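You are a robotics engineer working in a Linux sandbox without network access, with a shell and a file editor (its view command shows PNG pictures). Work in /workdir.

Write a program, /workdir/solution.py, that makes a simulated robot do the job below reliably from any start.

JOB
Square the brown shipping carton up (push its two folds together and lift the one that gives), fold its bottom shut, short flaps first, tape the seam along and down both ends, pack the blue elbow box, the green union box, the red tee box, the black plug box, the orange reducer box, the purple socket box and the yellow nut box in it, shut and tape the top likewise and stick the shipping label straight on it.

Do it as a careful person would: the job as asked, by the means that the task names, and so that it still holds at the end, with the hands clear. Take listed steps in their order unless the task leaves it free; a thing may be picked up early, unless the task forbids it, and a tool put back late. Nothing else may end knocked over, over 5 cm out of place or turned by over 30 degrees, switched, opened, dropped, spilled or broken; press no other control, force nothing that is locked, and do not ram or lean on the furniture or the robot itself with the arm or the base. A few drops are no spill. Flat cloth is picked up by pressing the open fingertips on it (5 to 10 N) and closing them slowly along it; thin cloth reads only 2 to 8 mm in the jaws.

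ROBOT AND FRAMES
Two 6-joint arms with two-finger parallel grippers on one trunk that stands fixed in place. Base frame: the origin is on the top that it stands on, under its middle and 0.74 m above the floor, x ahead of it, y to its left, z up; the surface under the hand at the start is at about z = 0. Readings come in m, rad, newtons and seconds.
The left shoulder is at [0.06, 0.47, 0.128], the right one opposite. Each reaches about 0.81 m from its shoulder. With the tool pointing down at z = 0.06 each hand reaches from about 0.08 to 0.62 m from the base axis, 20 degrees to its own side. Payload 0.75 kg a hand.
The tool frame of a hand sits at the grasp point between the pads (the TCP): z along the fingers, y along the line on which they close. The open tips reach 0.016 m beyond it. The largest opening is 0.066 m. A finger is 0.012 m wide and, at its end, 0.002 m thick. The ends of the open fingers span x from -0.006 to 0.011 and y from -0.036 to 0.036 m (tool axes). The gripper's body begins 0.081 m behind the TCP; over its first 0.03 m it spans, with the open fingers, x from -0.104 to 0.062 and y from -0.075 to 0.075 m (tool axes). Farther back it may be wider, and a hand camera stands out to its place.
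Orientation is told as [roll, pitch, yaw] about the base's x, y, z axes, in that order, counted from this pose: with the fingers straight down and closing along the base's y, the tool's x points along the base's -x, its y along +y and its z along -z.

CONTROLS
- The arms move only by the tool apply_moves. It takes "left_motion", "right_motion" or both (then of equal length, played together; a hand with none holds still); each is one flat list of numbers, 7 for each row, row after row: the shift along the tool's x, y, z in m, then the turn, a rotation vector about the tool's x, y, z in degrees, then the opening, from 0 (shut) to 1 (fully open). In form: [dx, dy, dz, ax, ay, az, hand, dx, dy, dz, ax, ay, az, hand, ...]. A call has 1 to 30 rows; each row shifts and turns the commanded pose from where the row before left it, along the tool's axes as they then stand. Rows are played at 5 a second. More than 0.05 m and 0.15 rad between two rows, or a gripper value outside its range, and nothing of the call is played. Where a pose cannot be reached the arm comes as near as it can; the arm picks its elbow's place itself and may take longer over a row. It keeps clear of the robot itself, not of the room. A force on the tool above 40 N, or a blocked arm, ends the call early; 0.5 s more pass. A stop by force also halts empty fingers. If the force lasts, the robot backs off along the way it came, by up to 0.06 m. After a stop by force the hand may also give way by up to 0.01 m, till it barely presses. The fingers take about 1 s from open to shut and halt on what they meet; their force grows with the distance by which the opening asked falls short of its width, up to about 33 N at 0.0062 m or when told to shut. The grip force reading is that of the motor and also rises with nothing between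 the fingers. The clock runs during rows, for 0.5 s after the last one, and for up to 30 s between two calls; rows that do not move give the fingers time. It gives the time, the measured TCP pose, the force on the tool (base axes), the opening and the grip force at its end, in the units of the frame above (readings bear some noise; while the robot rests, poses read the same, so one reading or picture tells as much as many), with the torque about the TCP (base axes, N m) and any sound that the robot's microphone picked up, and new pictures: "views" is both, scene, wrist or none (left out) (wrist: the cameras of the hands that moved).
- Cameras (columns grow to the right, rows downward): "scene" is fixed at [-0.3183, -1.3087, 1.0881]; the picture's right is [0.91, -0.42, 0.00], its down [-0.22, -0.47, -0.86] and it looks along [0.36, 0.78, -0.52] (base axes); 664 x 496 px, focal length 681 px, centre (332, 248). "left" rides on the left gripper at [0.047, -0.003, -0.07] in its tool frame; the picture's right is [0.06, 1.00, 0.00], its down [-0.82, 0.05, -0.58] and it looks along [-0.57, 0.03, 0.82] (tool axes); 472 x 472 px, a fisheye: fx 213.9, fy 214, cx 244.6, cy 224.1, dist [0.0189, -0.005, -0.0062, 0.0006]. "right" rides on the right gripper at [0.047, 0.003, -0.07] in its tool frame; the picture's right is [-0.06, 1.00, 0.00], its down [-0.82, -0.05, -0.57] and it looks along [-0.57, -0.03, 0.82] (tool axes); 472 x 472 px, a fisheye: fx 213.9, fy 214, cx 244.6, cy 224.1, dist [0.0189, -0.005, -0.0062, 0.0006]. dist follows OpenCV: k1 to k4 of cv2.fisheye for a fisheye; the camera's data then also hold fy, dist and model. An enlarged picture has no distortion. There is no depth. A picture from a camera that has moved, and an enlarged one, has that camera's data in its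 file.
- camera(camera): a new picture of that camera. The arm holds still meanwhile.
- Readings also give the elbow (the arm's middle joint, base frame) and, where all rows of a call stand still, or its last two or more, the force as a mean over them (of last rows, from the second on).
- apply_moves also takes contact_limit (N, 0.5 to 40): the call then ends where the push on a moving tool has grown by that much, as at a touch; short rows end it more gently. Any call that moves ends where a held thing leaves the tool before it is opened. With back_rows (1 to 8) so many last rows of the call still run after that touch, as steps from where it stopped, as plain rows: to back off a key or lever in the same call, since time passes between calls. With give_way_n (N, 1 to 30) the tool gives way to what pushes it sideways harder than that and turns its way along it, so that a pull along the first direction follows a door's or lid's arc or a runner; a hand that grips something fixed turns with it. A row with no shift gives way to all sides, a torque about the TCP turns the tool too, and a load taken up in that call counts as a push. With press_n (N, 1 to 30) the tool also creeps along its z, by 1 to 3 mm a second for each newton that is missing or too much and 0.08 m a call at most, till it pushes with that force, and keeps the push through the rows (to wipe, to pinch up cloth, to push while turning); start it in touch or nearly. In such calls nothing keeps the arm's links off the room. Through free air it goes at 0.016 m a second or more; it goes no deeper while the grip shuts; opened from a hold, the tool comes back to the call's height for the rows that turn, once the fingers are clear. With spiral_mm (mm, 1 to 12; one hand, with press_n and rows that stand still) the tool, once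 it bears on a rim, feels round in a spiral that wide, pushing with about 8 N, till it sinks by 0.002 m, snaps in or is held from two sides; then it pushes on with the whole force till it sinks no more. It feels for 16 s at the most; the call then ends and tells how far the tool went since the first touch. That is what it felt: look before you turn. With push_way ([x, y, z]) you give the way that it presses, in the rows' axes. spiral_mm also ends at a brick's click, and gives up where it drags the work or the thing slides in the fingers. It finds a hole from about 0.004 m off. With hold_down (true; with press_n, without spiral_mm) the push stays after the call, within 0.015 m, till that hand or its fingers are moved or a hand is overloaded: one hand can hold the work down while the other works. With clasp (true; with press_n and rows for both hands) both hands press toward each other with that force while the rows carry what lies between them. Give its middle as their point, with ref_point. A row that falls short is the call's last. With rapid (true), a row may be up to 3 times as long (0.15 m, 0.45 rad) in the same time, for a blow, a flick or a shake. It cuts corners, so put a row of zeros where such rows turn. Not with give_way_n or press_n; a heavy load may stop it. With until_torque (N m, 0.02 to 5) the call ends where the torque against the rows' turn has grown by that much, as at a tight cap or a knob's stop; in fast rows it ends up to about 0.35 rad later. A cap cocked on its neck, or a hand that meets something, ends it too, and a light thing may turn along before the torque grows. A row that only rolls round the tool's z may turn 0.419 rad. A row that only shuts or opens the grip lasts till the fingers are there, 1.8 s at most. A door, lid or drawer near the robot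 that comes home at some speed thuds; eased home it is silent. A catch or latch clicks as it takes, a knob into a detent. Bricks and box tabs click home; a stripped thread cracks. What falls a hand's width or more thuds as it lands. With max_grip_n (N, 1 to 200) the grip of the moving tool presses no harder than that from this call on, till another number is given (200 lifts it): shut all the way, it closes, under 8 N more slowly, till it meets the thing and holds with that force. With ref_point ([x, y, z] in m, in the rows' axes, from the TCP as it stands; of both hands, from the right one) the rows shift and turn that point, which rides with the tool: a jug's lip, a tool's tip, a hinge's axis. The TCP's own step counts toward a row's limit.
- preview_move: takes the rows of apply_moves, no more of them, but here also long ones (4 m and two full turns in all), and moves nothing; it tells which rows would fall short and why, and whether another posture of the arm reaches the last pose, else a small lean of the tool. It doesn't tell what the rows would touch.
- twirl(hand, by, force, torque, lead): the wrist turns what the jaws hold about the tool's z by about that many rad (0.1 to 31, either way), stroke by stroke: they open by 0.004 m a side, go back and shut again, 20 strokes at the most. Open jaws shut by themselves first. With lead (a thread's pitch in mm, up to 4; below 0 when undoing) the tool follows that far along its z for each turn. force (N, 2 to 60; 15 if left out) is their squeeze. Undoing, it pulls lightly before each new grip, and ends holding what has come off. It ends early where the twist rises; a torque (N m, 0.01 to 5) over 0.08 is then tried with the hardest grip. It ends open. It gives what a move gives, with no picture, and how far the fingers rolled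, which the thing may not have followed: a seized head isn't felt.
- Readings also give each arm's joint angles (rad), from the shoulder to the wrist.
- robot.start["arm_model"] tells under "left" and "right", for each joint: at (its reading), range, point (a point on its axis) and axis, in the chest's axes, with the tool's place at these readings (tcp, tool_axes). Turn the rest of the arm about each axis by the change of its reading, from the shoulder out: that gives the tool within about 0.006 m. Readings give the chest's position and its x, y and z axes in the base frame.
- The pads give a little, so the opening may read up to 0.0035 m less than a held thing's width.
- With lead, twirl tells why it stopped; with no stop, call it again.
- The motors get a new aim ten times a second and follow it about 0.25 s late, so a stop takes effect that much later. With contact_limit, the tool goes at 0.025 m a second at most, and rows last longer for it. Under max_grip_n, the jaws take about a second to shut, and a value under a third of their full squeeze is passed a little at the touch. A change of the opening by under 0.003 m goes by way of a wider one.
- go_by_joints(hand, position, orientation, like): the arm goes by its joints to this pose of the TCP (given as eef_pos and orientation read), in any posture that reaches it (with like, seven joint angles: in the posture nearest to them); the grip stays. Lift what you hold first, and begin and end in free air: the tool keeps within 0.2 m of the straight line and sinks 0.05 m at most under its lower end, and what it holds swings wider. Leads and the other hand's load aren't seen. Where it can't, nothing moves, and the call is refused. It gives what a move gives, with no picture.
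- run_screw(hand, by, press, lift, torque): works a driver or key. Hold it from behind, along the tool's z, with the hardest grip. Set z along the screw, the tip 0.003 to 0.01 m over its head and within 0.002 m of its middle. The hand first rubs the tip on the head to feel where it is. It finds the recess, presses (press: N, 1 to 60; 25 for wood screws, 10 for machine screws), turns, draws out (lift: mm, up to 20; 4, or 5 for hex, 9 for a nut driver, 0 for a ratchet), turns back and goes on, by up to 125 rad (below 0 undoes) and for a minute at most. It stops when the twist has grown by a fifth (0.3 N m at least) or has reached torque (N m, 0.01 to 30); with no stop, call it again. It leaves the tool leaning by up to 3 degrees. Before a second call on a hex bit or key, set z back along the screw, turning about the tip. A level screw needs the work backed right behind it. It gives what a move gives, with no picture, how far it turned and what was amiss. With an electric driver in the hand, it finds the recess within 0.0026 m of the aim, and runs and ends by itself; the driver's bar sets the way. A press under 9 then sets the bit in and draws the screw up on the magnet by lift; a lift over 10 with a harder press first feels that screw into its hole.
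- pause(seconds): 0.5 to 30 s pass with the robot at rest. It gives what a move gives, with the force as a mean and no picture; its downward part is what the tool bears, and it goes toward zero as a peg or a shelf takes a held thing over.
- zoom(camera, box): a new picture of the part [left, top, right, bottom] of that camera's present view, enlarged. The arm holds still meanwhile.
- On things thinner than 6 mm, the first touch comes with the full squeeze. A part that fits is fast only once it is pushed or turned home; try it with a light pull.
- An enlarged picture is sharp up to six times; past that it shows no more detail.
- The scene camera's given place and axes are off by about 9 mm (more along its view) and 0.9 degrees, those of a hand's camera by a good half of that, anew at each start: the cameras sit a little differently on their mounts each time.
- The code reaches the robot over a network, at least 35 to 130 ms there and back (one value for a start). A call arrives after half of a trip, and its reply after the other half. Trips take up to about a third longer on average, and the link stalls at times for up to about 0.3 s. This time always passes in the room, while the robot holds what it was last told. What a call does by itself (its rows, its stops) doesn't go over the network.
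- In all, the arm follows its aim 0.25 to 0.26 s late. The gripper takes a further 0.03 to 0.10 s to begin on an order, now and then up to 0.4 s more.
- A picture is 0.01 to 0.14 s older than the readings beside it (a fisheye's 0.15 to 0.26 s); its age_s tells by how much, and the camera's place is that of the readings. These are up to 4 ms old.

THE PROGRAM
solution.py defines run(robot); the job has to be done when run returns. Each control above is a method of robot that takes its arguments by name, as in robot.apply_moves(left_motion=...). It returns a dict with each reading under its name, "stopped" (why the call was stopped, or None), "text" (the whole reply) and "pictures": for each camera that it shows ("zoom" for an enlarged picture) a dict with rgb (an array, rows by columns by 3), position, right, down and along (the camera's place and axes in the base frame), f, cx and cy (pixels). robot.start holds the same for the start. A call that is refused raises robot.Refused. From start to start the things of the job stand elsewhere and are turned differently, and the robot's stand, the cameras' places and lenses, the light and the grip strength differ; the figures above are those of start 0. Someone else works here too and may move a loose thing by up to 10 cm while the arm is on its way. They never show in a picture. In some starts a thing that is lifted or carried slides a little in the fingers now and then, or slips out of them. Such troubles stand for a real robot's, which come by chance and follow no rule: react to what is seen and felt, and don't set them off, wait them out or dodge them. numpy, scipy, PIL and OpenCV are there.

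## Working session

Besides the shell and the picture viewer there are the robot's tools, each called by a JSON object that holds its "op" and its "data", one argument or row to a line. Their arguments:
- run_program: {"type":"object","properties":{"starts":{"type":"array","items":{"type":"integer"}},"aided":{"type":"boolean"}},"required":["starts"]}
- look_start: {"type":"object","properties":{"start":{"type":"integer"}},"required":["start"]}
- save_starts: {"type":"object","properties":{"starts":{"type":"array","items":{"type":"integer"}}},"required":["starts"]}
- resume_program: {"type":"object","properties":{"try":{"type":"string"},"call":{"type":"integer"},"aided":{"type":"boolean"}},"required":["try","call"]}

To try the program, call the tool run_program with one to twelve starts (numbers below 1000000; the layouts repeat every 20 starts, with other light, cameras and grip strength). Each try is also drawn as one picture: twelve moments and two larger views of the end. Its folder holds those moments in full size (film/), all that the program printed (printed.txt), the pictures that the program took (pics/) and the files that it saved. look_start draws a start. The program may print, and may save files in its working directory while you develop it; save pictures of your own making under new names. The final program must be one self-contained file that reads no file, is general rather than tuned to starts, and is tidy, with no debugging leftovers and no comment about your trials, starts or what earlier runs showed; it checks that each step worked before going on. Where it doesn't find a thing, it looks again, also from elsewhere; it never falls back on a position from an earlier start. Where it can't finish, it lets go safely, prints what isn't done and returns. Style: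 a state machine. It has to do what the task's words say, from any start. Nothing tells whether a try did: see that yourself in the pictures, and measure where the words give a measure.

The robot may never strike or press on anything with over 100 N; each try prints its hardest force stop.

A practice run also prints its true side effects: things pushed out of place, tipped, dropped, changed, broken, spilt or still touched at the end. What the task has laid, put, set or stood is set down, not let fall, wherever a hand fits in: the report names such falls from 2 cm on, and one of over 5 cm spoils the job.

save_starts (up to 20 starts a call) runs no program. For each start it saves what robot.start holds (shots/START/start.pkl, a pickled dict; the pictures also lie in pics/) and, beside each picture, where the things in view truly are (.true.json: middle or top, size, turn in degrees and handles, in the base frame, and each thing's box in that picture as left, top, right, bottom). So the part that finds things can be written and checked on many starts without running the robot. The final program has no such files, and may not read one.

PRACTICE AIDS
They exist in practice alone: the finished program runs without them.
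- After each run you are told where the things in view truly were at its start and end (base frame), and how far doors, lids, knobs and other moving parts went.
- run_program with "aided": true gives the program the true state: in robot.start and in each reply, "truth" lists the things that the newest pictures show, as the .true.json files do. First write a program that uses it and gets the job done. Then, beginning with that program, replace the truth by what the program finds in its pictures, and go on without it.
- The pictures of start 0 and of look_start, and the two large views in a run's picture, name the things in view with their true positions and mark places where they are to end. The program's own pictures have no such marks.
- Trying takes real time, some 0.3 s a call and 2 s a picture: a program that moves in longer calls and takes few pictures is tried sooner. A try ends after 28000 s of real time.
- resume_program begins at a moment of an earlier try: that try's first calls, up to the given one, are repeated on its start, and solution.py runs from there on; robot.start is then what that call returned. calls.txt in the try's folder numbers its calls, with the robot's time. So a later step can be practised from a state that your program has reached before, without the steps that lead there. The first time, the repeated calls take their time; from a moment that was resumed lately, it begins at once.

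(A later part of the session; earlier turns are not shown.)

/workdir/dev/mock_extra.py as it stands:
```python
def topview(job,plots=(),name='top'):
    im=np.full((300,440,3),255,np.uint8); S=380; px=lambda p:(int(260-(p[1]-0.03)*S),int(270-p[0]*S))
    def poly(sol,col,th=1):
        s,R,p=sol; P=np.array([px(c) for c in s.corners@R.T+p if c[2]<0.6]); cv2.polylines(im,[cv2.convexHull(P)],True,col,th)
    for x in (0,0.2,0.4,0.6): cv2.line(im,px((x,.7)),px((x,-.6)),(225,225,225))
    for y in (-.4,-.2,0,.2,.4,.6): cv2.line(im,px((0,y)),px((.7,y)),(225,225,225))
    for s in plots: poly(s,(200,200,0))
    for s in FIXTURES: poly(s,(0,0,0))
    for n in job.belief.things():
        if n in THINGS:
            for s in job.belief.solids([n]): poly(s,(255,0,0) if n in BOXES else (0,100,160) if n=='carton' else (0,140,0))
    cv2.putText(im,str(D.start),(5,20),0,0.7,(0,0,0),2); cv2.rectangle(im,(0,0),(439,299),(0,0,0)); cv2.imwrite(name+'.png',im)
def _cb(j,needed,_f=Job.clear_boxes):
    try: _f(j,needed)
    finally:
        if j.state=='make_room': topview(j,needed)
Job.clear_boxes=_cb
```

```bash
cd /workdir; cat dev/cartlib.py
```

```text
import os,copy
from scipy.optimize import least_squares
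PRE='brown shipping carton'
def corners(a):
    d=np.array([np.cos(a),0,np.sin(a)]); A=np.array([-0.11,0,0.002]); B=-A*[1,0,-1]
    return A,B,B+0.15*d,A+0.15*d
def cmodel(a):
    A,B,C,Dd=corners(a); v=np.array([0,1.,0]); M={}
    for n,(p,q,h) in dict(front=(A,B,.0505),right=(B,C,.047),back=(C,Dd,.0505),left=(Dd,A,.047)).items():
        t=unit(q-p); out=np.array([t[2],0,-t[0]]); m=(p+q)/2+0.002*out
        M[f' {n} top flap','pivot']=m+h*v; M[f' {n} bottom flap','pivot']=m-h*v; M[f' {n} wall','centre']=m
    M['','centre']=np.zeros(3); M[' inside','top']=np.array([0,-0.044,0.077])
    M[' right wall','pivot']=B; M[' left wall','pivot']=Dd; M[' back wall','pivot']=C
    return M
class Carton:
    def __init__(s,b): s.b=b; s.R=None; s.a=2*D; s.flap={}
    def true(s,look=None):
        T=s.b.truth(s.b.r.camera(camera=look)) if look else s.b.truth()
        for n,t in T.items():
            if n.endswith('wall'): s.a=(180-t['now'] if 'back' in n else t['now'])*D
            if n.endswith('flap'): s.flap[n[22:-5]]=t['now']
        M=cmodel(s.a); L=[(m,np.array(T[PRE+n][k])) for (n,k),m in M.items() if PRE+n in T]
        if s.R is None: s.R=Rz(T[PRE]['yaw']*D); s.p=np.array(T[PRE]['centre'])
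        if len(L)<2: return s
        X,Y=np.array([l[0] for l in L]),np.array([l[1] for l in L])
        def res(w):
            R=rv(w[:3])@s.R; e=[*((X@R.T+w[3:]-Y).ravel()/0.0007),*w[:3]]
            if PRE in T: c=T[PRE]; e+=[(np.degrees(np.arccos(np.clip(R[2,2],-1,1)))-c['tilt'])/0.5*(c['tilt']>3),np.hypot(R[0,0],R[1,0])*np.sin(np.arctan2(R[1,0],R[0,0])-c['yaw']*D)/0.006]
            return e
        r=least_squares(res,np.r_[0,0,0,s.p]); s.R=rv(r.x[:3])@s.R; s.p=r.x[3:]; s.fit=(len(L),round(float(np.abs(r.fun).max()),1)); return s
    def w(s,P): return s.p+s.R@P
    def cs(s): return [s.w(c) for c in corners(s.a)]
    def mid(s): return np.mean(s.cs(),0)
    def log(s,tag='',look=None):
        s.true(look); b=s.b; T=b.truth()
        b.say(tag,'#%d'%b.r._n,'mid',(s.mid()*1000).round().astype(int),'u%.0f/%.0f'%(np.degrees(np.arctan2(s.R[1,0],s.R[0,0])),np.degrees(np.arcsin(s.R[2,0]))),'v',s.R[:,1].round(2),'a%.0f'%(s.a/D),' '.join('%s%s%d'%(n[22],n.split()[4][0].upper(),t['now']) for n,t in sorted(T.items()) if n.endswith('flap') and abs(t['now'])>1.5),'|',' '.join('%s%s F%s'%(h[0],(b.err(h)*1000).round().astype(int),np.round(b.last[h+'_contact_force']).astype(int)) for h in SIDE),b.last['stopped'] or '')
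def save(b,c,name,**more):
    n=b.r._n+getattr(b,'base',0); more['n']=n-1; pickle.dump((b.cmd,b.des,b.q,b.way,b.sc,{k:v for k,v in c.__dict__.items() if k!='b'},more),open(name+'.pkl','wb')); b.say('SAVED',name,n-1)
def load(b,c,path):
    b.cmd,b.des,b.q,b.way,b.sc,d,more=pickle.load(open('/workdir/runs/'+path+'.pkl','rb')); c.__dict__.update(d); b.base=more.get('n',29); return more
FLIP=np.diag([-1.,-1,1])
def best(h,poses):
    out=[]
    for F in (np.eye(3),FLIP):
        for w in (0,1):
            q=ik(h,poses[0][0],poses[0][1]@F)
            if q is None: continue
            if w: q=ik(h,poses[0][0],poses[0][1]@F,q+[0,0,0,np.pi*(1 if q[3]<0 else -1),-2*q[4],np.pi*(1 if q[5]<0 else -1)])
            q0=q; m=9
            for p,R in poses:
                n=ik(h,p,R@F,q)
                if n is None or np.abs(n-q).max()>1.5: m=-9; break
                q=n; m=min(m,margin(q),abs(q[4])+0.1)
            out.append((m,F,q0))
    return max(out,key=lambda t:t[0])
def aim(az,pitch): return np.array([np.cos(az*D)*np.cos(pitch*D),np.sin(az*D)*np.cos(pitch*D),-np.sin(pitch*D)])
def square(b,c):
    c.true('scene'); u=c.R[:,0]*[1,1,0]; A,B,C,_=[p*[1,1,0] for p in c.cs()]
    RL,RR=tipR(u,35*D,-u),tipR(-u,35*D,-u)
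    b.mv(left=[(None,None,0)],right=[(None,None,0)])
    b.hop('left',tip(A-0.015*u+0.08*Z,RL),RL); b.hop('right',tip(C+0.025*u+0.08*Z,RR),RR)
    b.mv(left=[(tip(A-0.012*u+0.02*Z,RL),),(tip(A-0.012*u-0.002*Z,RL),)],right=[(tip(C+0.03*u+0.02*Z,RR),),(tip(C+0.03*u-0.005*Z,RR),)])
    z0=b.err('right')[2]-0.005
    for hz in (0.007,0.009,0.005):
        b.mv(right=[(tip(C+0.03*u+0.025*Z,RR),),(tip(C+0.03*u+(z0+hz)*Z,RR),)])
        for d,z in ((-0.005,0),(-0.015,0.0),(-0.02,0.015),(-0.026,0.025),(-0.032,0.035),(-0.04,0.045)):
            b.mv(right=[(tip(C+d*u+(z0+hz+z)*Z,RR),)],step=0.005)
            if c.true().a>8*D: break
        if c.a>8*D: break
        b.mv(right=[(tip(C-0.01*u+(z0+hz)*Z,RR),),(tip(C+0.03*u+(z0+hz)*Z,RR),)],step=0.01)
    c.log('pop'); B=c.cs()[1]*[1,1,0]
    arc=lambda a,r=0.14:(tip(B+r*(np.cos(a*D)*u+np.sin(a*D)*Z),RR),)
    b.mv(right=[arc(a) for a in (30,45,60,75,80)],step=0.01); c.log('up')
    return u,B,RL,RR,arc
def standup(b,c,az=-61,to=(0.295,0.0,0)):
    u,v=c.R[:,0],c.R[:,1]; A,B,C,Dd=c.cs(); G=Dd+0.085*u-0.095*v+0.002*Z
    z=unit(unit(u+v)*np.cos(8*D)-Z*np.sin(8*D)); R=frame(z,Z); Rf=frame(unit(u+v),Z)
    m=(A+C)/2; E=m*[1,1,0]+0.127*v; g=G-E; d=az*D-np.arctan2(u[1],u[0])
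    E1=np.array(to)-Rz(d)@v*m[2]
    path=[(G-0.07*z,R),(G,R)]
    for k in range(1,10):
        t=k/9; Q=Rz(d*t)@rv(-u*t*np.pi/2); Rk=R@rv(rlog(R.T@Rf)*min(1,t*3))
        path.append((E+(E1-E)*t+0.02*Z+Q@g,Q@Rk))
    m,F,q=best('left',path); b.say('margin',m,F[0,0],q); path=[(p,R@F) for p,R in path]
    b.mv(left=[(None,None,0.8)])
    b.hop('left',path[0][0]+0.09*Z,path[0][1],q); c.log('hop'); b.mv(left=path[:2]); c.log('in')
    b.mv(left=[(None,None,0),(None,None,0)]); c.log('pinch %.4f'%b.last['left_width']); assert b.last['left_width']>0.001
    b.mv(left=path[2:]); c.log('hang','scene')
    p,R=path[-1]; b.mv(left=[(p-0.022*Z,)],step=0.01); c.log('down')
    b.mv(left=[(None,None,0.7),(None,None,0.7),(p-0.07*R[:,2]+0.03*Z,)]); c.log('stands','scene')
class End:
    def __init__(s,m,e1,h,zh,pitch=40,side=1):
        k=1 if h=='left' else -1; s.s=k*e1; s.w=side*np.cross(Z,s.s); s.O=m*[1,1,0]-0.112*s.s-0.077*s.w+zh*Z; s.F=np.eye(3); s.p=pitch*D; s.yaw=0
    def P(s,x): return s.O+x[0]*s.s+x[1]*s.w+x[2]*Z
    def pose(s,x,psi,g,which=1):
        z=s.s*np.cos(s.p)-Z*np.sin(s.p); n=s.s*np.sin(s.p)+Z*np.cos(s.p); y=-s.w*np.cos(psi*D)+n*np.sin(psi*D); z,y=Rz(s.yaw*D)@z,Rz(s.yaw*D)@y
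        return (s.P(x)-0.016*z+which*y*(g/2+0.0015),frame(z,y)@s.F,g/0.066)
def arcpt(f,r,off): return r*np.sin(f*D)-off*np.cos(f*D),r*np.cos(f*D)+off*np.sin(f*D)
def hinge(c,n,end=-1):
    A,B,C,Dd=c.cs(); p,q,h=dict(front=(A,B,.0505),right=(B,C,.047),back=(C,Dd,.0505),left=(Dd,A,.047))[n]
    t=unit(q-p); m=(p+q)/2+end*h*c.R[:,1]; i=np.cross(Z,t); i=unit(i*np.sign(i@(c.mid()-m)))
    return m,i,t
def fpt(H,f,r,off=0.004): return H[0]+r*(np.sin(f*D)*H[1]+np.cos(f*D)*Z)+off*(-np.cos(f*D)*H[1]+np.sin(f*D)*Z)
def yawto(b,c,name,az,to,h='left'):
    H=hinge(c,name); c0=c.mid()*[1,1,0]; d=(az*D-np.arctan2(c.R[1,0],c.R[0,0])+np.pi)%(2*np.pi)-np.pi
    P=fpt(H,c.flap.get(name+' bottom',0)*0,0.052,0); R=frame(-Z,H[1]); path=[]
    for t in np.linspace(0,1,8): Q=Rz(d*t); path.append((c0+(np.array(to)-c0)*t+Q@(P-c0),Q@R))
    m,F,q=best(h,path); path=[(p,R@F) for p,R in path]
    b.mv(**{h:[(None,None,0.6)]}); b.hop(h,P+0.07*Z,path[0][1],q)
    b.mv(**{h:[path[0],(None,None,0),(None,None,0)]+[(p+0.006*Z,R) for p,R in path]+[path[-1],(None,None,0.6),(None,None,0.6),(path[-1][0]+0.07*Z,)]}); c.log('yawed','scene')
def overfold(b,c,u,B,RL,top=49):
    T0=b.pose('left')[0]+0.016*RL[:,2]; r=(B-T0)@u
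    def L(t): return (tip(T0+r*(1-np.cos(t*D))*u+r*np.sin(t*D)*Z,RL),)
    b.mv(left=[L(t) for t in np.linspace(5,top,10)],step=0.012); b.last=b.r.pause(seconds=25); c.log('over')
    b.mv(left=[L(t) for t in np.linspace(top,0,10)],step=0.012)
    b.mv(right=[(b.des['right'][0]+0.08*u,)],left=[(b.des['left'][0]-0.03*u+0.08*Z,),(b.des['left'][0]+0.03*u+0.23*Z,)],step=0.025); c.log('free','scene')
def pass1(b,c,zh=0.174,e=0.012):
    m=c.mid(); e1=unit(c.R[:,0]*[1,1,0]); E={h:End(m,e1,h,zh,45) for h in SIDE}; E['right'].yaw=-10; E['left'].yaw=-20; E['left'].p=50*D
    def short(h,f,off=0.005,up=0): s,z=arcpt(f,0.058,off); return E[h].pose((s,0.077-e,z+up),0,0.0)
    b.mv(left=[(None,None,0)],right=[(None,None,0)])
    for h in SIDE:
        mg,E[h].F,q=best(h,[p[:2] for p in [short(h,0,0.025,0.025),short(h,0),short(h,90)]]); b.say(h,mg); b.hop(h,*short(h,0,0.025,0.025)[:2],q)
    b.mv(**{h:[short(h,0,0.025)] for h in SIDE})
    for fs in ((0,15,30),(45,60),(75,92)):
        b.mv(**{h:[short(h,f) for f in fs] for h in SIDE},step=0.01); c.log(fs[-1],'scene' if fs[-1]==92 else None)
    b.mv(**{h:[short(h,f) for f in (70,45)]+[short(h,10,0.01,0.02)] for h in SIDE},step=0.015); c.log('back')
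def straddle(b,c,zh=0.174):
    m=c.mid(); e1=unit(c.R[:,0]*[1,1,0]); E={h:End(m,e1,h,zh,38,-1) for h in SIDE}; G=0.066; PS={'left':22,'right':52}; W={'left':0.046,'right':0.028}
    def short(h,f,off=0.004,dw=0): s,z=arcpt(f,0.055,off); return E[h].pose((s,W[h]+dw,z),PS[h],G)
    sB=0.055+0.069*np.sin(52*D)*np.sin(38*D)
    def long_(h,f,psi,g,r=0.044): w,z=arcpt(f,r,0.003); return E[h].pose((sB,w,z+0.0037),psi,g,-1)
    for h in SIDE:
        pre=E[h].pose((-0.01,W[h],0.062),PS[h],G)
        mg,E[h].F,q=best(h,[p[:2] for p in [pre,short(h,95)]]); b.say(h,mg,E[h].F[0,0])
        b.mv(**{h:[(None,None,1)]}); b.hop(h,*E[h].pose((-0.01,W[h],0.062),PS[h],G)[:2],q)
    b.mv(**{h:[short(h,f) for f in (35,50,65,80,97)] for h in SIDE},step=0.01); c.log('down','scene')
    b.mv(**{h:[short(h,97,dw=0.026)] for h in SIDE},step=0.006); c.log('dw')
    b.mv(right=[short('right',97,dw=0.044)],step=0.006); c.log('R44')
    for f,psi,g in ((58,25,0.055),(75,5,0.05),(95,-10,0.05)):
        b.mv(right=[long_('right',f,psi,g)],step=0.01); c.log('R%d'%f)
    b.mv(left=[short('left',97,dw=0.005),E['left'].pose((0.005,0.046,0.075),22,G)],right=[long_('right',60,0,0.05),E['right'].pose((0.0,0.01,0.09),0,0.05,-1)],step=0.015); c.log('off','scene')
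def longs(b,c,zh=0.1777):
    m=c.mid()*[1,1,0]; e1=unit(c.R[:,0]*[1,1,0]); e2=np.cross(Z,e1); W={'left':-e2,'right':e2}
    R={h:frame(unit(W[h]+0.6*e1*SIDE[h])*np.cos(42*D)-Z*np.sin(42*D),e1) for h in SIDE}
    at=lambda h,w,z:(tip(m+(w-0.077)*W[h]+(zh+z)*Z,R[h]),R[h],0)
    lf=lambda h,f,off=0.003:at(h,*arcpt(f,0.055,off))
    b.mv(left=[(None,None,0)],right=[(None,None,0)])
    for h in SIDE:
        mg,F,q=best(h,[at(h,-0.03,0.1)[:2],lf(h,90)[:2]]); R[h]=R[h]@F; b.say(mg); b.hop(h,*at(h,-0.03,0.1)[:2],q)
    b.mv(left=[at('left',-0.03,0.055),lf('left',0,0.006)],right=[at('right',-0.03,-0.015),at('right',-0.001,-0.015)],step=0.015); c.log('brace','scene')
    for fs in ((15,30),(45,60),(75,90)):
        b.mv(left=[lf('left',f) for f in fs],step=0.008); c.log(fs[-1])
    b.mv(right=[at('right',-0.025,-0.015),at('right',-0.02,0.05)]+[lf('right',f) for f in (30,45,60,75,90)],step=0.012); c.log('both')
    b.mv(**{h:[lf(h,100)] for h in SIDE}); b.last=b.r.pause(seconds=15); c.log('press','scene')
    b.mv(**{h:[lf(h,70),lf(h,45),at(h,0.01,0.1)] for h in SIDE},step=0.015); c.log('off','scene')
def branch(h,poses):
    out=[]; q=ik(h,*poses[0][:2])
    if q is None: return -9,None
    for q0 in (q,ik(h,*poses[0][:2],q+[0,0,0,np.pi*(1 if q[3]<0 else -1),-2*q[4],np.pi*(1 if q[5]<0 else -1)])):
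        k=q0; m=9
        for P in poses:
            n=ik(h,*P[:2],k)
            if n is None or np.abs(n-k).max()>1.5: m=-9; break
            k=n; m=min(m,margin(k),abs(k[4])+0.1)
        out.append((m,q0))
    return max(out,key=lambda t:t[0])
def turnover(b,c,to,az1,zc=0.10,sq=0.010,pt=44):
    m=c.mid()*[1,1,0]; az0=np.degrees(np.arctan2(c.R[1,0],c.R[0,0])); hi=np.array([0.31,-0.04,0.23]); to=np.array(to)
    def pose(h,f,rho,M,az,pitch,roll,gap):
        e1=aim(az,0); s=e1*SIDE[h]; z=s*np.cos(pitch*D)-Z*np.sin(pitch*D); n=s*np.sin(pitch*D)+Z*np.cos(pitch*D)
        R=rv(e1*rho*D)@frame(z,np.cross(z,n))@Rz((roll*SIDE[h]+f)*D)
        return (tip(M-s*(0.114+gap+0.006*np.sin(pitch*D)),R),R,1)
    def key(k):
        K=[(m+(zc+0.05)*Z,az0,pt,0,0.035),(m+zc*Z,az0,pt,0,0.02),(m+zc*Z,az0,pt,0,-sq),(m+(zc+0.09)*Z,az0,pt,0,-sq)]
        K+=[(m+(zc+0.09)*Z+(hi-m-(zc+0.09)*Z)*t,az0+(-85-az0)*t,pt*u,0,-sq) for t,u in ((0.3,1),(0.6,1),(1,0.9),(1,0.45),(1,0))]
        K+=[(hi,-85,0,k*r,-sq) for r in range(20,181,20)]
        T=to+(0.18-zc+0.06)*Z
        K+=[(hi+(T-hi)*t,-85+(az1+85)*t,pt*u,k*180,-sq) for t,u in ((0,0.45),(0,0.9),(0.4,1),(0.7,1),(1,1))]
        return K+[(to+(0.18-zc-0.004)*Z,az1,pt,k*180,-sq),(to+(0.18-zc)*Z,az1,pt,k*180,0.015),(to+(0.18-zc+0.06)*Z,az1,pt,k*180,0.03)]
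    opts=[]
    for k in (1,-1):
        o={}
        for h in SIDE:
            L=[]
            for f in (0,180):
                for rho in (0,20,-20,35,-35,50,-50):
                    P=[pose(h,f,rho,*x) for x in key(k)]; mg,q=branch(h,P); L.append((min(mg,0.25)-abs(rho)*0.001,f,rho,q,P))
            b.say(k,h,[(round(float(l[0]),2),l[1],l[2]) for l in L if l[0]>0]); o[h]=max(L,key=lambda l:l[0])
        opts.append(o)
    o=max(opts,key=lambda o:min(v[0] for v in o.values())); P={h:o[h][4] for h in SIDE}
    b.mv(left=[(None,None,1)],right=[(None,None,1)])
    for h in SIDE: b.hop2(h,P[h][0][0]+0.08*Z,P[h][0][1],o[h][3]); b.say(b.q[h])
    for i,j,cam in ((0,2,None),(2,3,'scene'),(3,4,None),(4,9,'scene'),(9,13,'scene'),(13,18,'scene'),(18,23,'scene'),(23,24,None),(24,26,'scene')):
        b.mv(**{h:P[h][i:j] for h in SIDE},step=0.012); c.log(j,cam)
def sidehands(b,c,zh,pitch=55):
    m=c.mid()*[1,1,0]; e1=unit(c.R[:,0]*[1,1,0]); e2=np.cross(Z,e1)
    R={h:frame(unit(e1*SIDE[h]-0.35*e2*SIDE[h])*np.cos(pitch*D)-Z*np.sin(pitch*D),e2*SIDE[h]) for h in SIDE}
    at=lambda h,w,z:(tip(m+(0.077-w)*e2*SIDE[h]+(zh+z)*Z,R[h]),R[h],0)
    return R,at
def splay(b,c,top=85,zh=0.1025):
    R,at=sidehands(b,c,zh); lf=lambda h,f,off=-0.003:at(h,*arcpt(f,0.055,off))
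    b.mv(left=[(None,None,0)],right=[(None,None,0)])
    for h in SIDE: mg,q=branch(h,[at(h,0.025,0.11),lf(h,-top)]); b.say(mg,q); b.hop2(h,*at(h,0.025,0.11)[:2],q)
    b.mv(**{h:[at(h,0.02,0.055),lf(h,0)] for h in SIDE}); c.log('in','scene')
    for fs in ((-15,-30),(-45,-60),(-75,-top)): b.mv(**{h:[lf(h,f) for f in fs] for h in SIDE},step=0.01); c.log(fs[-1])
    b.last=b.r.pause(seconds=10); c.log('held','scene')
    b.mv(**{h:[lf(h,-60),lf(h,-35),at(h,-0.02,0.12)] for h in SIDE},step=0.012); c.log('off','scene')
def pack(b,c,name,s,w,layer,box):
    m=c.mid()*[1,1,0]; e1=unit(c.R[:,0]*[1,1,0]); e2=np.cross(Z,e1); k=np.sign(w)
    Rp=frame(-Z,np.cross(-Z,k*e2)); P=m+s*e1+(w-0.008*k)*e2+(0.037+0.008+0.005+0.036*layer)*Z
    ax=aim(box['yaw'],0); O=[]
    for sg in (1,-1):
        R=frame(-Z,np.cross(-Z,sg*ax)); G=np.array(box['centre'])*[1,1,0]-0.008*sg*ax+0.037*Z; q=ik('left',G+0.08*Z,R); O.append((min(margin(q),0.15)-0.01*abs(q[5]-ik('left',P,Rp)[5]),G,R,q))
    _,G,R,q=max(O,key=lambda o:o[0])
    b.mv(left=[(None,None,1)]); q=ik('left',G+0.12*Z,R); mid=0.3*b.q['left']+0.7*q; pm,Rm=fk('left',mid); b.jgo('left',[ik('left',pm*[1,1,0]+0.22*Z,Rm,mid),q]); b.mv(left=[(G+0.03*Z,),(G,),(None,None,0),(None,None,0),(G+0.1*Z,)]); wd=b.last['left_width']
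    U=(m+0.235*Z,rv(np.cross(unit((P-shoulder('left'))*[1,1,0]),Z)*20*D)@Rp)
    up=ik('left',*U); mid=0.7*b.q['left']+0.3*up; pm,Rm=fk('left',mid); b.jgo('left',[ik('left',pm*[1,1,0]+0.24*Z,Rm,mid),up])
    b.mv(left=[(P*[1,1,0]+0.15*Z,Rp),(P+0.03*Z,)]); c.log('above %.4f'%wd); b.mv(left=[(P,)],step=0.012); c.log('down','scene')
    o=(wd+0.012)/0.066; b.mv(left=[(None,None,o),(None,None,o),(P*[1,1,0]+0.15*Z,),U]); T=b.truth(b.r.camera(camera='left'))
    if name in T: d=np.array(T[name]['centre'])-c.mid()*[1,1,0]; b.say(name,'s%.0f w%.0f z%.0f'%(d@e1*1000,d@e2*1000,d[2]*1000),T[name]['yaw'],T[name]['tilt'])
    c.true()
def unsplay(b,c,top=40,zh=0.1025):
    R,at=sidehands(b,c,zh); lf=lambda h,f,off=0.004:at(h,*arcpt(f,0.06,off))
    b.mv(left=[(None,None,0)],right=[(None,None,0)])
    for h in SIDE: mg,q=branch(h,[at(h,-0.08,0.1),lf(h,top)]); b.say(mg,q); b.hop2(h,*at(h,-0.08,0.11)[:2],q)
    b.mv(**{h:[at(h,-0.08,0.035)] for h in SIDE}); c.log('out','scene')
    for fs in ((-45,-30,-15,0),(12,top)): b.mv(**{h:[lf(h,f) for f in fs] for h in SIDE},step=0.01); c.log(fs[-1])
    b.mv(**{h:[lf(h,5),lf(h,-15),at(h,-0.035,0.13)] for h in SIDE},step=0.012); c.log('off','scene')
```

```bash
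cd /workdir; cat dev/gunlib.py; for f in e22 e28 e29 e30; do echo "#### $f"; cat dev/$f.py; done; cat dev/extra.py; cat dev/mock2.py
```

```text
ROLLER=np.array([0.1415,-0.0495,0]); GRIP=np.array([-0.05,-0.017,0])
def gunpose(g,Gexp):
    from scipy.optimize import least_squares
    h=np.array(g['handles'][0])-g['centre']
    def res(w):
        G=rv(w)@Gexp
        ext=np.abs(G[2])@np.array(g['size'])
        return [*((G@[-0.093,-0.017,0]-h)/0.0005),(np.degrees(np.arccos(G[2,2]))-g['tilt'])/0.3,(ext-(g['foot_top_z'][1]-g['foot_top_z'][0]))/0.0005,
            np.hypot(G[0,0],G[1,0])*np.sin(np.arctan2(G[1,0],G[0,0])-g['yaw']*D)/0.005,*(w/0.3),w@Gexp[:,0]/0.02]
    return np.array(g['centre']),rv(least_squares(res,np.zeros(3)).x)@Gexp
class Gun:
    def __init__(s,b): s.b=b; s.Rt=R0.copy(); s.t=R0.T@(ROLLER-GRIP)
    def true(s):
        g=s.b.truth().get('red tape gun'); p,R=s.b.pose('right')
        c,G=gunpose(g,R@s.Rt); return c+G@ROLLER,G
    def learn(s):
        P,G=s.true(); p,R=s.b.pose('right'); s.Rt=R.T@G; s.t=R.T@(P-p)
    def at(s,P,G):
        R=G@s.Rt.T; return (np.asarray(P)-R@s.t,R)
    def log(s,tag,U):
        b=s.b
        try: P,G=s.true(); x=(P.round(4),np.degrees(rlog(G@U.T)).round(1))
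        except Exception: x=None
        b.say(tag,'#%d'%b.r._n,x,(b.err('right')*1000).round(),b.last['right_width'],b.last['right_contact_force'],[l for l in b.last['text'].split('\n') if 'sound' in l or 'hear' in l],[n for n in b.truth() if 'tape' in n and 'gun' not in n])
    def pick(s,yawfix=-5,g=None):
        b=s.b; g=g or b.truth(b.r.camera(camera='scene'))['red tape gun']; G=Rz((g['yaw']+yawfix)*D); c=np.array([*g['centre'][:2],0.029])
        R=G@R0; P=c+Rz(g['yaw']*D)@GRIP
        b.hop('right',P+0.1*Z,R)
        b.mv(right=[(P+0.05*Z,R,0.7),(P,R,0.7),(P,R,0),(P,R,0)])
        b.mv(right=[(P+0.03*Z,R),(P+0.1*Z,Rx(35*D)@Ry(10*D)@R)],step=0.02)
U=np.column_stack([-Z,[1,0,0],[0,-1,0]])

def Ut(t,fwd=0): return rv(np.cross(Z,t)*fwd*D)@np.column_stack([-Z,-t,np.cross(Z,t)])
def holdpose(m,e1,s,f,dz=0,r=0.055,pitch=40,zh=0.1777):
    w,z=arcpt(f,r,0.003); R=frame(e1*np.cos(pitch*D)-Z*np.sin(pitch*D),np.cross(Z,e1))
    return (tip(m+(s-0.112)*e1+(zh+z+dz+0.004)*Z,R),R,min(1,(2*(0.077-w)-0.003)/0.066))
def glog(b,c,g,tag):
    c.true(); m=c.mid()*[1,1,0]; e1=unit(c.R[:,0]*[1,1,0]); e2=np.cross(Z,e1)
    try: P,G=g.true(); x='s%.0f w%.0f z%.0f'%((P-m)@e1*1000,(P-m)@e2*1000,P[2]*1000),np.degrees(np.array([e1,e2,Z])@rlog(G@Ut(-e1).T)).round()
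    except Exception: x=None
    T=b.truth()
    b.say(tag,'#%d'%b.r._n,(c.mid()*1000).round(),'u%.0f'%np.degrees(np.arctan2(e1[1],e1[0])),[c.flap.get(k) for k in ('front bottom','back bottom')],x,'r',(b.err('right')*1000).round(),'w%.1f'%(b.last['right_width']*1000),'l',(b.err('left')*1000).round(),[l for l in b.last['text'].split('\n') if not l.startswith(('left','right','chest','time'))],[n for n in T if 'tape' in n and 'gun' not in n])

def lookat(C,P,up=Z):
    a=unit(np.asarray(P)-C); y=unit(np.cross(a,up)); dn=np.cross(a,y); z=0.82*a-0.57*dn; R=frame(z,y)
    return np.asarray(C)-R@[0.047,0,-0.07],R
def pickB(b,g,centre,yaw,lam=25):
    G=Rz(yaw*D); grip=np.array([-0.053,-0.017,0]); P=np.array([*centre[:2],0.029])+G@grip; R=G@Ry(lam*D)@R0@FLIP
    q=ik('right',P,R); q[5]=np.clip(q[5],-2.99,2.99); sg=np.sign(q[5]); R1=fk('right',q)[1]; b.say('pick q',q,np.degrees(rlog(R1@R.T)))
    g.Rt=R.T@G; g.t=R.T@G@(ROLLER-grip); R=R1
    b.mv(right=[(None,None,0.7)]); b.hop('right',P-0.1*R[:,2],R,q)
    b.mv(right=[(P-0.04*R[:,2],R,0.7),(P,R,0.7),(P,R,0),(P,R,0)]); LOAD['right']=0.35
    Rr=max((rv(G[:,0]*k*40*D)@Ry(8*D)@R for k in (1,-1)),key=lambda M:margin(ik('right',P+0.06*Z,M,q))*(sg*ik('right',P+0.06*Z,M,q)[5]>0))
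    g.way=[(P+0.15*Z,Rr),(P+0.06*Z,Rr),(P+0.004*Z,R)]; g.qup=ik('right',*g.way[0],q)
    b.mv(right=g.way[::-1],step=0.015)
def stroke(b,c,g,top):
    m=c.mid()*[1,1,0]; e1=unit(c.R[:,0]*[1,1,0]); e2=np.cross(Z,e1); t=-e1; zt=top+0.012
    def go(*P,step=0.008):
        b.mv(right=[g.at(m+s*e1+(zt+z)*Z,Ut(t,f)) for s,z,f in P],step=step,turn=0.07); glog(b,c,g,P[-1])
    b.hop2('right',*g.at(m+0.19*e1+(zt+0.06)*Z,Ut(t)),np.array([0.6,0,2,0,-0.7,0])); b.say(b.q['right'])
    H=lambda f,dz=0:holdpose(m,e1,0.11,f,dz,pitch=60,zh=top-0.002)
    b.mv(left=[(None,None,1)]); b.hop('left',*H(51,0.05)[:2])
    b.mv(left=[H(51,0.01),H(51),H(70),H(90),H(90,-0.012)],step=0.008); c.log('held','scene'); glog(b,c,g,'hover'); g.learn()
    go((0.16,0,0),(0.15,-0.052,0),step=0.02); g.learn(); save(b,c,'pre',g=(g.Rt,g.t,g.way,g.qup))
    go((0.126,-0.052,0),(0.104,-0.052,0)); go((0.106,-0.02,0)); go((0.112,-0.006,0)); go((0.112,0.003,0),(0.10,0,0),(0.075,-0.012,0)); b.zm(m+0.1*e1+(top-0.03)*Z,0.1)
    b.mv(left=[H(90,0.02),H(90,0.05)],step=0.02)
    A=m+0.02*e1+0.058*e2+top*Z; R=frame(aim(-100,45),e1); mg,F,q=best('left',[(tip(A+0.06*Z+0.04*e2,R),R),(tip(A,R),R)]); R=R@F
    b.hop('left',tip(A+0.06*Z+0.06*e2,R),R,q); b.mv(left=[(None,None,0)])
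    go((-0.08,-0.012,0))
    b.mv(left=[(tip(A+0.02*Z,R),),(tip(A-0.014*Z,R),)],step=0.012); c.log('anchor','scene'); save(b,c,'anchor',g=(g.Rt,g.t,g.way,g.qup))
    go((-0.105,-0.012,15)); go((-0.114,-0.008,35)); go((-0.116,-0.012,50)); go((-0.114,-0.03,58)); go((-0.112,-0.07,58))
    for f in (50,42,34,26):
        go((-0.112,-0.07,f))
        if 'snap' in b.last['text']: break
    go((-0.16,-0.06,40),(-0.16,0.04,20),(-0.05,0.1,0),step=0.02)
    b.mv(left=[(tip(A+0.06*Z,R),)]); b.hop('left',*lookat(np.array([0.3,0.28,0.28]),m-0.114*e1+(top-0.13)*Z))
    cam=b.r.camera(camera='left')['pictures']['left']; zoom_at(b,'left',cam,m-0.114*e1+(top-0.02)*Z,0.1)
def putback(b,g):
    b.hop2('right',*g.way[0],g.qup); b.mv(right=g.way[1:],step=0.015); LOAD['right']=0; p,R=g.way[-1]
    b.mv(right=[(p-0.004*Z,),(None,None,0.7),(None,None,0.7),(p-0.1*R[:,2],)],step=0.02); b.hop('right',np.array([0.3,-0.36,0.25]),R0)
#### e22
def run(robot):
    b=Bot2(robot); c=Carton(b); more=load(b,c,'045_start4/anchor'); g=Gun(b); g.Rt,g.t,g.way,g.qup=more['g']; LOAD['right']=0.35; c.log('','scene'); top=0.1797
    m=c.mid()*[1,1,0]; e1=unit(c.R[:,0]*[1,1,0]); e2=np.cross(Z,e1); t=-e1; zt=top+0.012
    def go(*P,step=0.008):
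        b.mv(right=[g.at(m+s*e1+(zt+z)*Z,Ut(t,f)) for s,z,f in P],step=step,turn=0.07); glog(b,c,g,P[-1])
    go((-0.105,-0.012,12)); go((-0.12,-0.011,18)); go((-0.127,-0.013,28)); go((-0.125,-0.016,42)); go((-0.116,-0.022,55)); go((-0.11,-0.04,56)); go((-0.11,-0.07,56))
    for f in (50,42,34,26):
        go((-0.11,-0.07,f))
        if 'snap' in b.last['text']: break
    go((-0.16,-0.06,40),(-0.16,0.04,20),(-0.05,0.1,0),step=0.02)
    b.hop2('right',*g.way[0],g.qup)
    b.mv(left=[(b.des['left'][0]+0.07*Z,)],step=0.015); b.hop('left',*lookat(np.array([0.3,0.28,0.28]),m-0.114*e1+(top-0.13)*Z))
    cam=b.r.camera(camera='left')['pictures']['left']; zoom_at(b,'left',cam,m-0.114*e1+(top-0.02)*Z,0.1)
    putback(b,g); b.zm(c.mid()+0.05*Z,0.15); c.log('end','scene'); save(b,c,'taped')
#### e28
def llog(b,tag,P=None,cam='scene'):
    r=b.r.camera(camera='left'); zoom_at(b,'left',r['pictures']['left'],P,0.09); L=b.truth(r).get('shipping label') or b.truth().get('shipping label')
    b.say(tag,'#%d'%b.r._n,L and (L['centre'],L['yaw'],L['tilt'],L['foot_top_z']),(b.err('right')*1000).round(),(b.err('left')*1000).round(),b.last['right_width'],[l for l in b.last['text'].split('\n') if not l.startswith(('left','right','chest','time'))])
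def run(robot):
    b=Bot2(robot); c=Carton(b); load(b,c,'046_start4/taped'); c.log('','scene')
    d=aim(32,0); E=np.array([0.102,-0.268,0.075])-0.057*d; pt=25; z=aim(17,pt); R=frame(z,Z); G=E+0.016*d
    path=[(tip(G-0.05*d+0.06*Z,R),R),(tip(G-0.035*d,R),R),(tip(G,R),R)]
    R=R@FLIP; q=ik('right',path[0][0],R); b.say(q)
    b.mv(left=[(None,None,1)]); b.hop2('left',*lookat(np.array([0.13,0.04,0.27]),E-0.1*Z),b.q['left'])
    b.mv(right=[(None,None,0.5)]); b.jgo('right',[ik('right',np.array([0.2,-0.36,0.27]),R0),ik('right',tip(G-0.02*d+0.15*Z,R),R,q)])
    b.mv(right=[(p,R) for p,_ in path[:2]]); llog(b,'pre',E); b.r.camera(camera='right')
    b.mv(right=[(path[2][0],),(None,None,0),(None,None,0)],step=0.01); llog(b,'pinched',E); b.r.camera(camera='right'); save(b,c,'pinched'); assert np.linalg.norm(b.err('right'))<0.015
    for k,(x,h) in enumerate(((-0.005,0.015),(-0.02,0.03),(-0.04,0.05),(-0.04,0.09),(0,0.15))):
        b.mv(right=[(tip(G+x*d+h*Z,R),)],step=0.008); llog(b,k,E+h*Z+0.03*d)
    b.r.camera(camera='right'); save(b,c,'peeled')
#### e29
def llog(b,tag,P=None,cam='scene'):
    r=b.r.camera(camera='left'); zoom_at(b,'left',r['pictures']['left'],P,0.09); L=b.truth(r).get('shipping label') or b.truth().get('shipping label')
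    b.say(tag,'#%d'%b.r._n,L and (L['centre'],L['yaw'],L['tilt'],L['foot_top_z']),(b.err('right')*1000).round(),(b.err('left')*1000).round(),b.last['right_width'],[l for l in b.last['text'].split('\n') if not l.startswith(('left','right','chest','time'))])
def run(robot):
    b=Bot2(robot); c=Carton(b); load(b,c,'055_start4/peeled'); c.log('','scene'); top=0.1797
    m=c.mid()*[1,1,0]; e1=unit(c.R[:,0]*[1,1,0]); e2=np.cross(Z,e1); az=np.degrees(np.arctan2(-e1[1],-e1[0])); C=m+0.034*e2+top*Z
    R=frame(aim(az-15+3,25),Z)@FLIP; at=lambda s,z:(tip(C+s*e1+z*Z,R),R)
    b.hop2('left',*lookat(np.array([0.45,0.17,0.3]),C-0.08*Z),b.q['left'])
    q=ik('right',*at(0.03,0.12),np.array([0.5,0,1.6,-2,-1.2,0])); b.say(q); p,R1=b.des['right'][:2]
    b.mv(right=[(p+0.08*Z,)]); b.jgo('right',[np.array([1.3,-0.3,1.6,-1.3,0.3,0.5]),np.array([0.6,-0.1,1.5,-1.8,-0.9,0.2]),q]); llog(b,'hover',C+0.04*Z)
    for s,z in ((0.022,0.07),(0.036,0.045),(0.045,0.02),(0.047,0.008)):
        b.mv(right=[at(s,z)],step=0.01); llog(b,z,C+0.02*Z)
    save(b,c,'laid')
    b.mv(right=[(at(0.047,0.016)[0],None,0.25),(None,None,0.25),(None,None,0.25)]); llog(b,'open',C+0.02*Z)
    b.mv(right=[at(0.07,0.018)],step=0.008); llog(b,'back',C+0.02*Z)
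    b.mv(right=[at(0.11,0.03)],step=0.008); llog(b,'back',C+0.02*Z)
    b.mv(right=[at(0.11,0.1)]); llog(b,'up',C+0.02*Z); save(b,c,'released')
#### e30
def llog(b,tag,P=None,cam='scene'):
    r=b.r.camera(camera='left'); zoom_at(b,'left',r['pictures']['left'],P,0.09); L=b.truth(r).get('shipping label') or b.truth().get('shipping label')
    b.say(tag,'#%d'%b.r._n,L and (L['centre'],L['yaw'],L['tilt'],L['foot_top_z']),(b.err('right')*1000).round(),(b.err('left')*1000).round(),b.last['right_width'],[l for l in b.last['text'].split('\n') if not l.startswith(('left','right','chest','time'))])
def llog(b,tag,P):
    r=b.r.camera(camera='scene'); b.zm(P,0.09); L=b.truth(r).get('shipping label') or b.truth().get('shipping label')
    b.say(tag,'#%d'%b.r._n,L and (L['centre'],L['yaw'],L['tilt'],L['foot_top_z']),(b.err('right')*1000).round(),(b.err('left')*1000).round(),b.last['right_contact_force'],[l for l in b.last['text'].split('\n') if not l.startswith(('left','right','chest','time'))])
def run(robot):
    b=Bot2(robot); c=Carton(b); load(b,c,'056_start4/laid'); c.log('','scene'); top=0.1797
    m=c.mid()*[1,1,0]; e1=unit(c.R[:,0]*[1,1,0]); e2=np.cross(Z,e1); az=np.degrees(np.arctan2(-e1[1],-e1[0])); C=m+0.034*e2+top*Z
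    R=frame(aim(az-15+3,25),Z)@FLIP; at=lambda s,z:(tip(C+s*e1+z*Z,R),R)
    RL=frame(aim(az-180-20,60),e2); L=lambda s,z,w=0:(tip(C+s*e1+w*e2+z*Z,RL),RL,0.3)
    b.mv(left=[(None,None,0.3)]); b.hop2('left',*L(-0.045,0.06)[:2],b.q['left'])
    b.mv(left=[L(-0.045,0.02),L(-0.045,-0.006)],step=0.01); llog(b,'far',C)
    b.mv(left=[L(-0.045,0.02),L(-0.005,0.02),L(-0.005,-0.008)],step=0.01); llog(b,'mid',C)
    b.mv(right=[(at(0.047,0.012)[0],None,0.25),(None,None,0.25),(None,None,0.25)]); llog(b,'open',C)
    b.mv(right=[at(0.07,0.012)],step=0.006); llog(b,'back',C)
    b.mv(right=[at(0.1,0.012)],step=0.008); llog(b,'back',C)
    b.mv(right=[at(0.13,0.06)]); llog(b,'up',C); save(b,c,'released')
    b.mv(left=[L(-0.005,0.025),L(0.04,0.03),L(0.04,-0.006)],step=0.01); llog(b,'near',C)
    b.mv(left=[L(0.04,0.03),L(-0.05,0.1)]); b.hop2('right',np.array([0.3,-0.38,0.3]),frame(aim(40,30),Z)@FLIP,b.q['right']); llog(b,'end',C)
    b.last=b.r.pause(seconds=10); llog(b,'end',C)

"""kinematic mock: python3 dev/mock2.py start..."""
import sys,os,glob,json,pickle
os.environ['OPENBLAS_NUM_THREADS']='1'
for _f in sorted(glob.glob('/workdir/src/[a-z]_*.py')): exec(compile(open(_f).read(),_f,'exec'))
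class Refused(Exception): pass
class Mock:
    mock=1; Refused=Refused
    def __init__(s,n):
        s.number=n; s.start=pickle.load(open(f'/workdir/shots/{n}/start.pkl','rb')); s.q={h:read_joints(s.start,h) for h in HANDS}; s.cmd={h:read_pose(s.start,h) for h in HANDS}; s.o={h:0.066 for h in HANDS}; s.t=0
    def reply(s):
        r={'stopped':None,'text':'heard: rip snap' if D.job.state.startswith('tape') else '','time_s':s.t}
        for h in HANDS:
            q=D.job.arms.aim[h]; p,R=forward(h,q); st=as_state(p,R@FINGERS_DOWN); w=s.o[h]; fn=[f.name for f in traceback.extract_stack()]
            if w<0.001:
                held=D.job.belief.held_by(h)
                w=0.04 if held in BOXES or 'pick_box' in fn and h=='left' else 0.022 if held=='gun' or 'pick_gun' in fn and h=='right' else 0.003 if 'stand_up' in fn else 0
            r.update({h+'_eef_pos':p,h+'_orientation':st[[4,5,3]],h+'_width':w,h+'_contact_force':[0,0,0],h+'_joint angles':np.insert(q*([-1,1,1,-1,1,-1] if h=='left' else 1),2,0)})
        return r
    def apply_moves(s,**k):
        for h in HANDS:
            if h+'_motion' in k:
                m=np.reshape(k[h+'_motion'],(-1,7)); assert len(m)<=30 and np.linalg.norm(m[:,:3],axis=1).max()<=0.05 and np.linalg.norm(m[:,3:6],axis=1).max()*DEG<=0.15; s.o[h]=m[-1,6]*0.066; n=len(m)
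        s.t+=n*0.2+0.6; return s.reply()
    def pause(s,seconds): s.t+=seconds; return s.reply()
    def go_by_joints(s,**k): return s.reply()
class Yes(Match):
    def confirms(s,*a,**k): return True
    def tally(s,*a,**k): return 100,100
def mstudy(s,views,**k): D.spy.pics+=len(views); s.unsure.clear(); return Yes()
def msurvey(j):
    n=D.start; T={}; rng=np.random.default_rng(n+D.cfg.get('seed',0)); b=j.belief
    for f in glob.glob(f'/workdir/shots/{n}/pics/*.true.json'): T.update({t['name']:t for t in json.load(open(f))['things']})
    for h in HANDS: b[h][:]=rng.normal(size=30)*ARM_SPREAD*0.8
    L=T['shipping label']; y=L['yaw']; b.set('feeder',[*(np.array(L['centre'])+0.026*heading(y+90))[:2],0.0365,y*DEG,0,0],JUST_FOUND)
    g=T.get('red tape gun',dict(centre=[0.4,-0.45,0.029],yaw=rng.uniform(-13,22))); b.set('gun',[*g['centre'],g['yaw']*DEG,0,0],JUST_FOUND)
    c=T[PRE]; m=np.array(c['centre'])+0.075*heading(c['yaw']); b.set('carton',lying_carton(m,c['yaw']*DEG,2*DEG),np.full(15,0.001))
    far=placed(rim(0.37,0.254,0),place_of(b['carton']))[:,0].max(); b.set('leaflet',[max(0.47,far+0.015,*[t['centre'][0]+0.05 for n_,t in T.items() if n_.endswith('box') and t['centre'][1]<0.25]),0.03,0,0,0,30*DEG],JUST_FOUND)
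    for k,name in enumerate(BOXES):
        t=next((t for n_,t in T.items() if n_.startswith(name) and n_.endswith('box')),None)
        if t: b.set(name,[*t['centre'],t['yaw']*DEG,0,0],JUST_FOUND)
    for name in BOXES:
        if name not in b:
            b.set(name,[0.1,0.25,0.018,1,0,0],JUST_FOUND); b[name][[0,1,3]]=j.free_spots(name,[plot(BENCH_MIDDLE,0,0.1,0.1)])[0]*[1,1,DEG]
    j.rest(*HANDS)
Eyes.look=Eyes.close_up=lambda s,*a,**k:None; Eyes.study=mstudy; Job.survey=msurvey; Handwork.bear_down=lambda *a,**k:None
exec(open('/workdir/dev/mock_extra.py').read())
for n in map(int,sys.argv[1:]):
    os.makedirs(f'/workdir/tmp/mock/start{n}',exist_ok=True); os.chdir(f'/workdir/tmp/mock/start{n}'); t=time.process_time()
    r=Mock(n); print('--',n,end=' '); run(r); print('t%.0f cpu%.0f pics%d calls%d'%(r.t,time.process_time()-t,D.spy.pics,D.spy.n),dict(D.job.failures),flush=True)
```

```bash
cd /workdir; ls runs/058_start1 runs/058_start1/film; grep -n -i -B3 -A3 "leant\|STOP" runs/058_start1/log.txt | cut -c1-330 | head -60; tail -20 runs/058_start1/calls.txt | cut -c1-200
```

```text
runs/058_start1:
calls.txt
film
film.png
log.txt
pics
printed.txt
solution.py

runs/058_start1/film:
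00_0s.png
01_13s.png
02_20s.png
03_34s.png
04_43s.png
05_57s.png
06_64s.png
07_83s.png
08_93s.png
09_107s.png
10_113s.png
11_125s.png
17-#38 t101   go r 0.91  q[ 0.9 -0.7  2.2 -0.   1.7  0.1]
18-#40 t107   go r 0.98  q[ 0.4 -0.1  1.7  0.   1.5  0. ]
19-#45 t112   go l 0.71  q[-0.6 -0.5  2.1 -0.   1.8 -0. ]
20:#46 t115     apply_moves STOP stopped in row 7 (left hand): the arm was blocked (upper arm on something outside); the commanded pose is now the measured one the left upper arm leant on something, up to 68 N / hardest press of base, trunk or arm so far: 67 N / stops so far: 1 / stopped in row 7 (left hand): the arm was blocked
21:#47 t116     go_by_joints   the left upper arm leant on something, up to 12 N / hardest press of base, trunk or arm so far: 67 N / stops so far: 1
22:#48 t117     apply_moves STOP stopped in row 3 (left hand): the arm was blocked (upper arm on something outside); the commanded pose is now the measured one the left upper arm leant on something, up to 62 N / hardest press of base, trunk or arm so far: 67 N / stops so far: 2 / stopped in row 3 (left hand): the arm was blocked
23:#49 t118     go_by_joints   the left upper arm leant on something, up to 9 N / hardest press of base, trunk or arm so far: 67 N / stops so far: 2
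24:#50 t119     apply_moves STOP stopped in row 2 (left hand): the arm was blocked; the commanded pose is now the measured one the left upper arm leant on something, up to 59 N / hardest press of base, trunk or arm so far: 67 N / stops so far: 3 / stopped in row 2 (left hand): the arm was blocked; the commanded pose is now the m
25-#50 t119   go l 0.99  q[-0.2 -0.4  2.  -0.   1.2  0. ]
26:#51 t120     go_by_joints   the left upper arm leant on something, up to 10 N / hardest press of base, trunk or arm so far: 67 N / stops so far: 3
27:#52 t122     apply_moves   hardest press of base, trunk or arm so far: 67 N / stops so far: 3
28-#53 t122   go l 0.88  q[-1.2 -0.2  1.8 -0.   1.5 -0. ]
29:#54 t125     apply_moves   hardest press of base, trunk or arm so far: 67 N / stops so far: 3
30-#55 t125    found purple [ 89 204  18] [84.  0. -0.]
31-#55 t125 CRASH AttributeError("'View' object has no attribute 'packed'") sol:checkpoint:2307 < sol:job_step:2302 < sol:run:2167 < sol:run:2336
32-#55 t125 END cpu 13 pics 21 real 201 {}
36 99.9 s apply_moves
37 100.8 s apply_moves
38 100.9 s camera
39 107.3 s apply_moves
40 107.4 s camera
41 109.7 s apply_moves
42 109.8 s camera
43 112.0 s apply_moves
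44 112.1 s zoom
45 112.8 s camera
46 115.1 s apply_moves
47 115.9 s go_by_joints
48 117.1 s apply_moves
49 117.9 s go_by_joints
50 119.2 s apply_moves
51 120.0 s go_by_joints
52 121.9 s apply_moves
53 122.0 s camera
54 124.8 s apply_moves
55 124.9 s camera
```

```bash
cd /workdir; cat dev/mont.py; python3 dev/mont.py tmp/m1.png 3 0.75 shots/1/pics/*scene.png shots/4/pics/*scene.png shots/7/pics/*scene.png shots/12/pics/*scene.png shots/9/pics/*scene.png shots/15/pics/*scene.png
```

```text
import sys
from PIL import Image, ImageDraw
def mont(files,out,cols,scale=1.0,crop=None,labels=None):
    ims=[Image.open(f).convert('RGB') if isinstance(f,str) else Image.fromarray(f) for f in files]
    if crop: ims=[i.crop(crop) for i in ims]
    ims=[i.resize((int(i.width*scale),int(i.height*scale)),Image.LANCZOS) for i in ims]
    w=max(i.width for i in ims);h=max(i.height for i in ims)
    rows=(len(ims)+cols-1)//cols
    M=Image.new('RGB',(w*cols,h*rows))
    for k,i in enumerate(ims):
        d=ImageDraw.Draw(i)
        t=labels[k] if labels else (files[k][-28:] if isinstance(files[k],str) else str(k))
        d.rectangle((0,0,6*len(t)+4,12),fill=(0,0,0)); d.text((2,0),t,fill=(255,255,0))
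        M.paste(i,((k%cols)*w,(k//cols)*h))
    M.save(out)
if __name__=='__main__':
    mont(sys.argv[4:],sys.argv[1],int(sys.argv[2]),float(sys.argv[3]))
```

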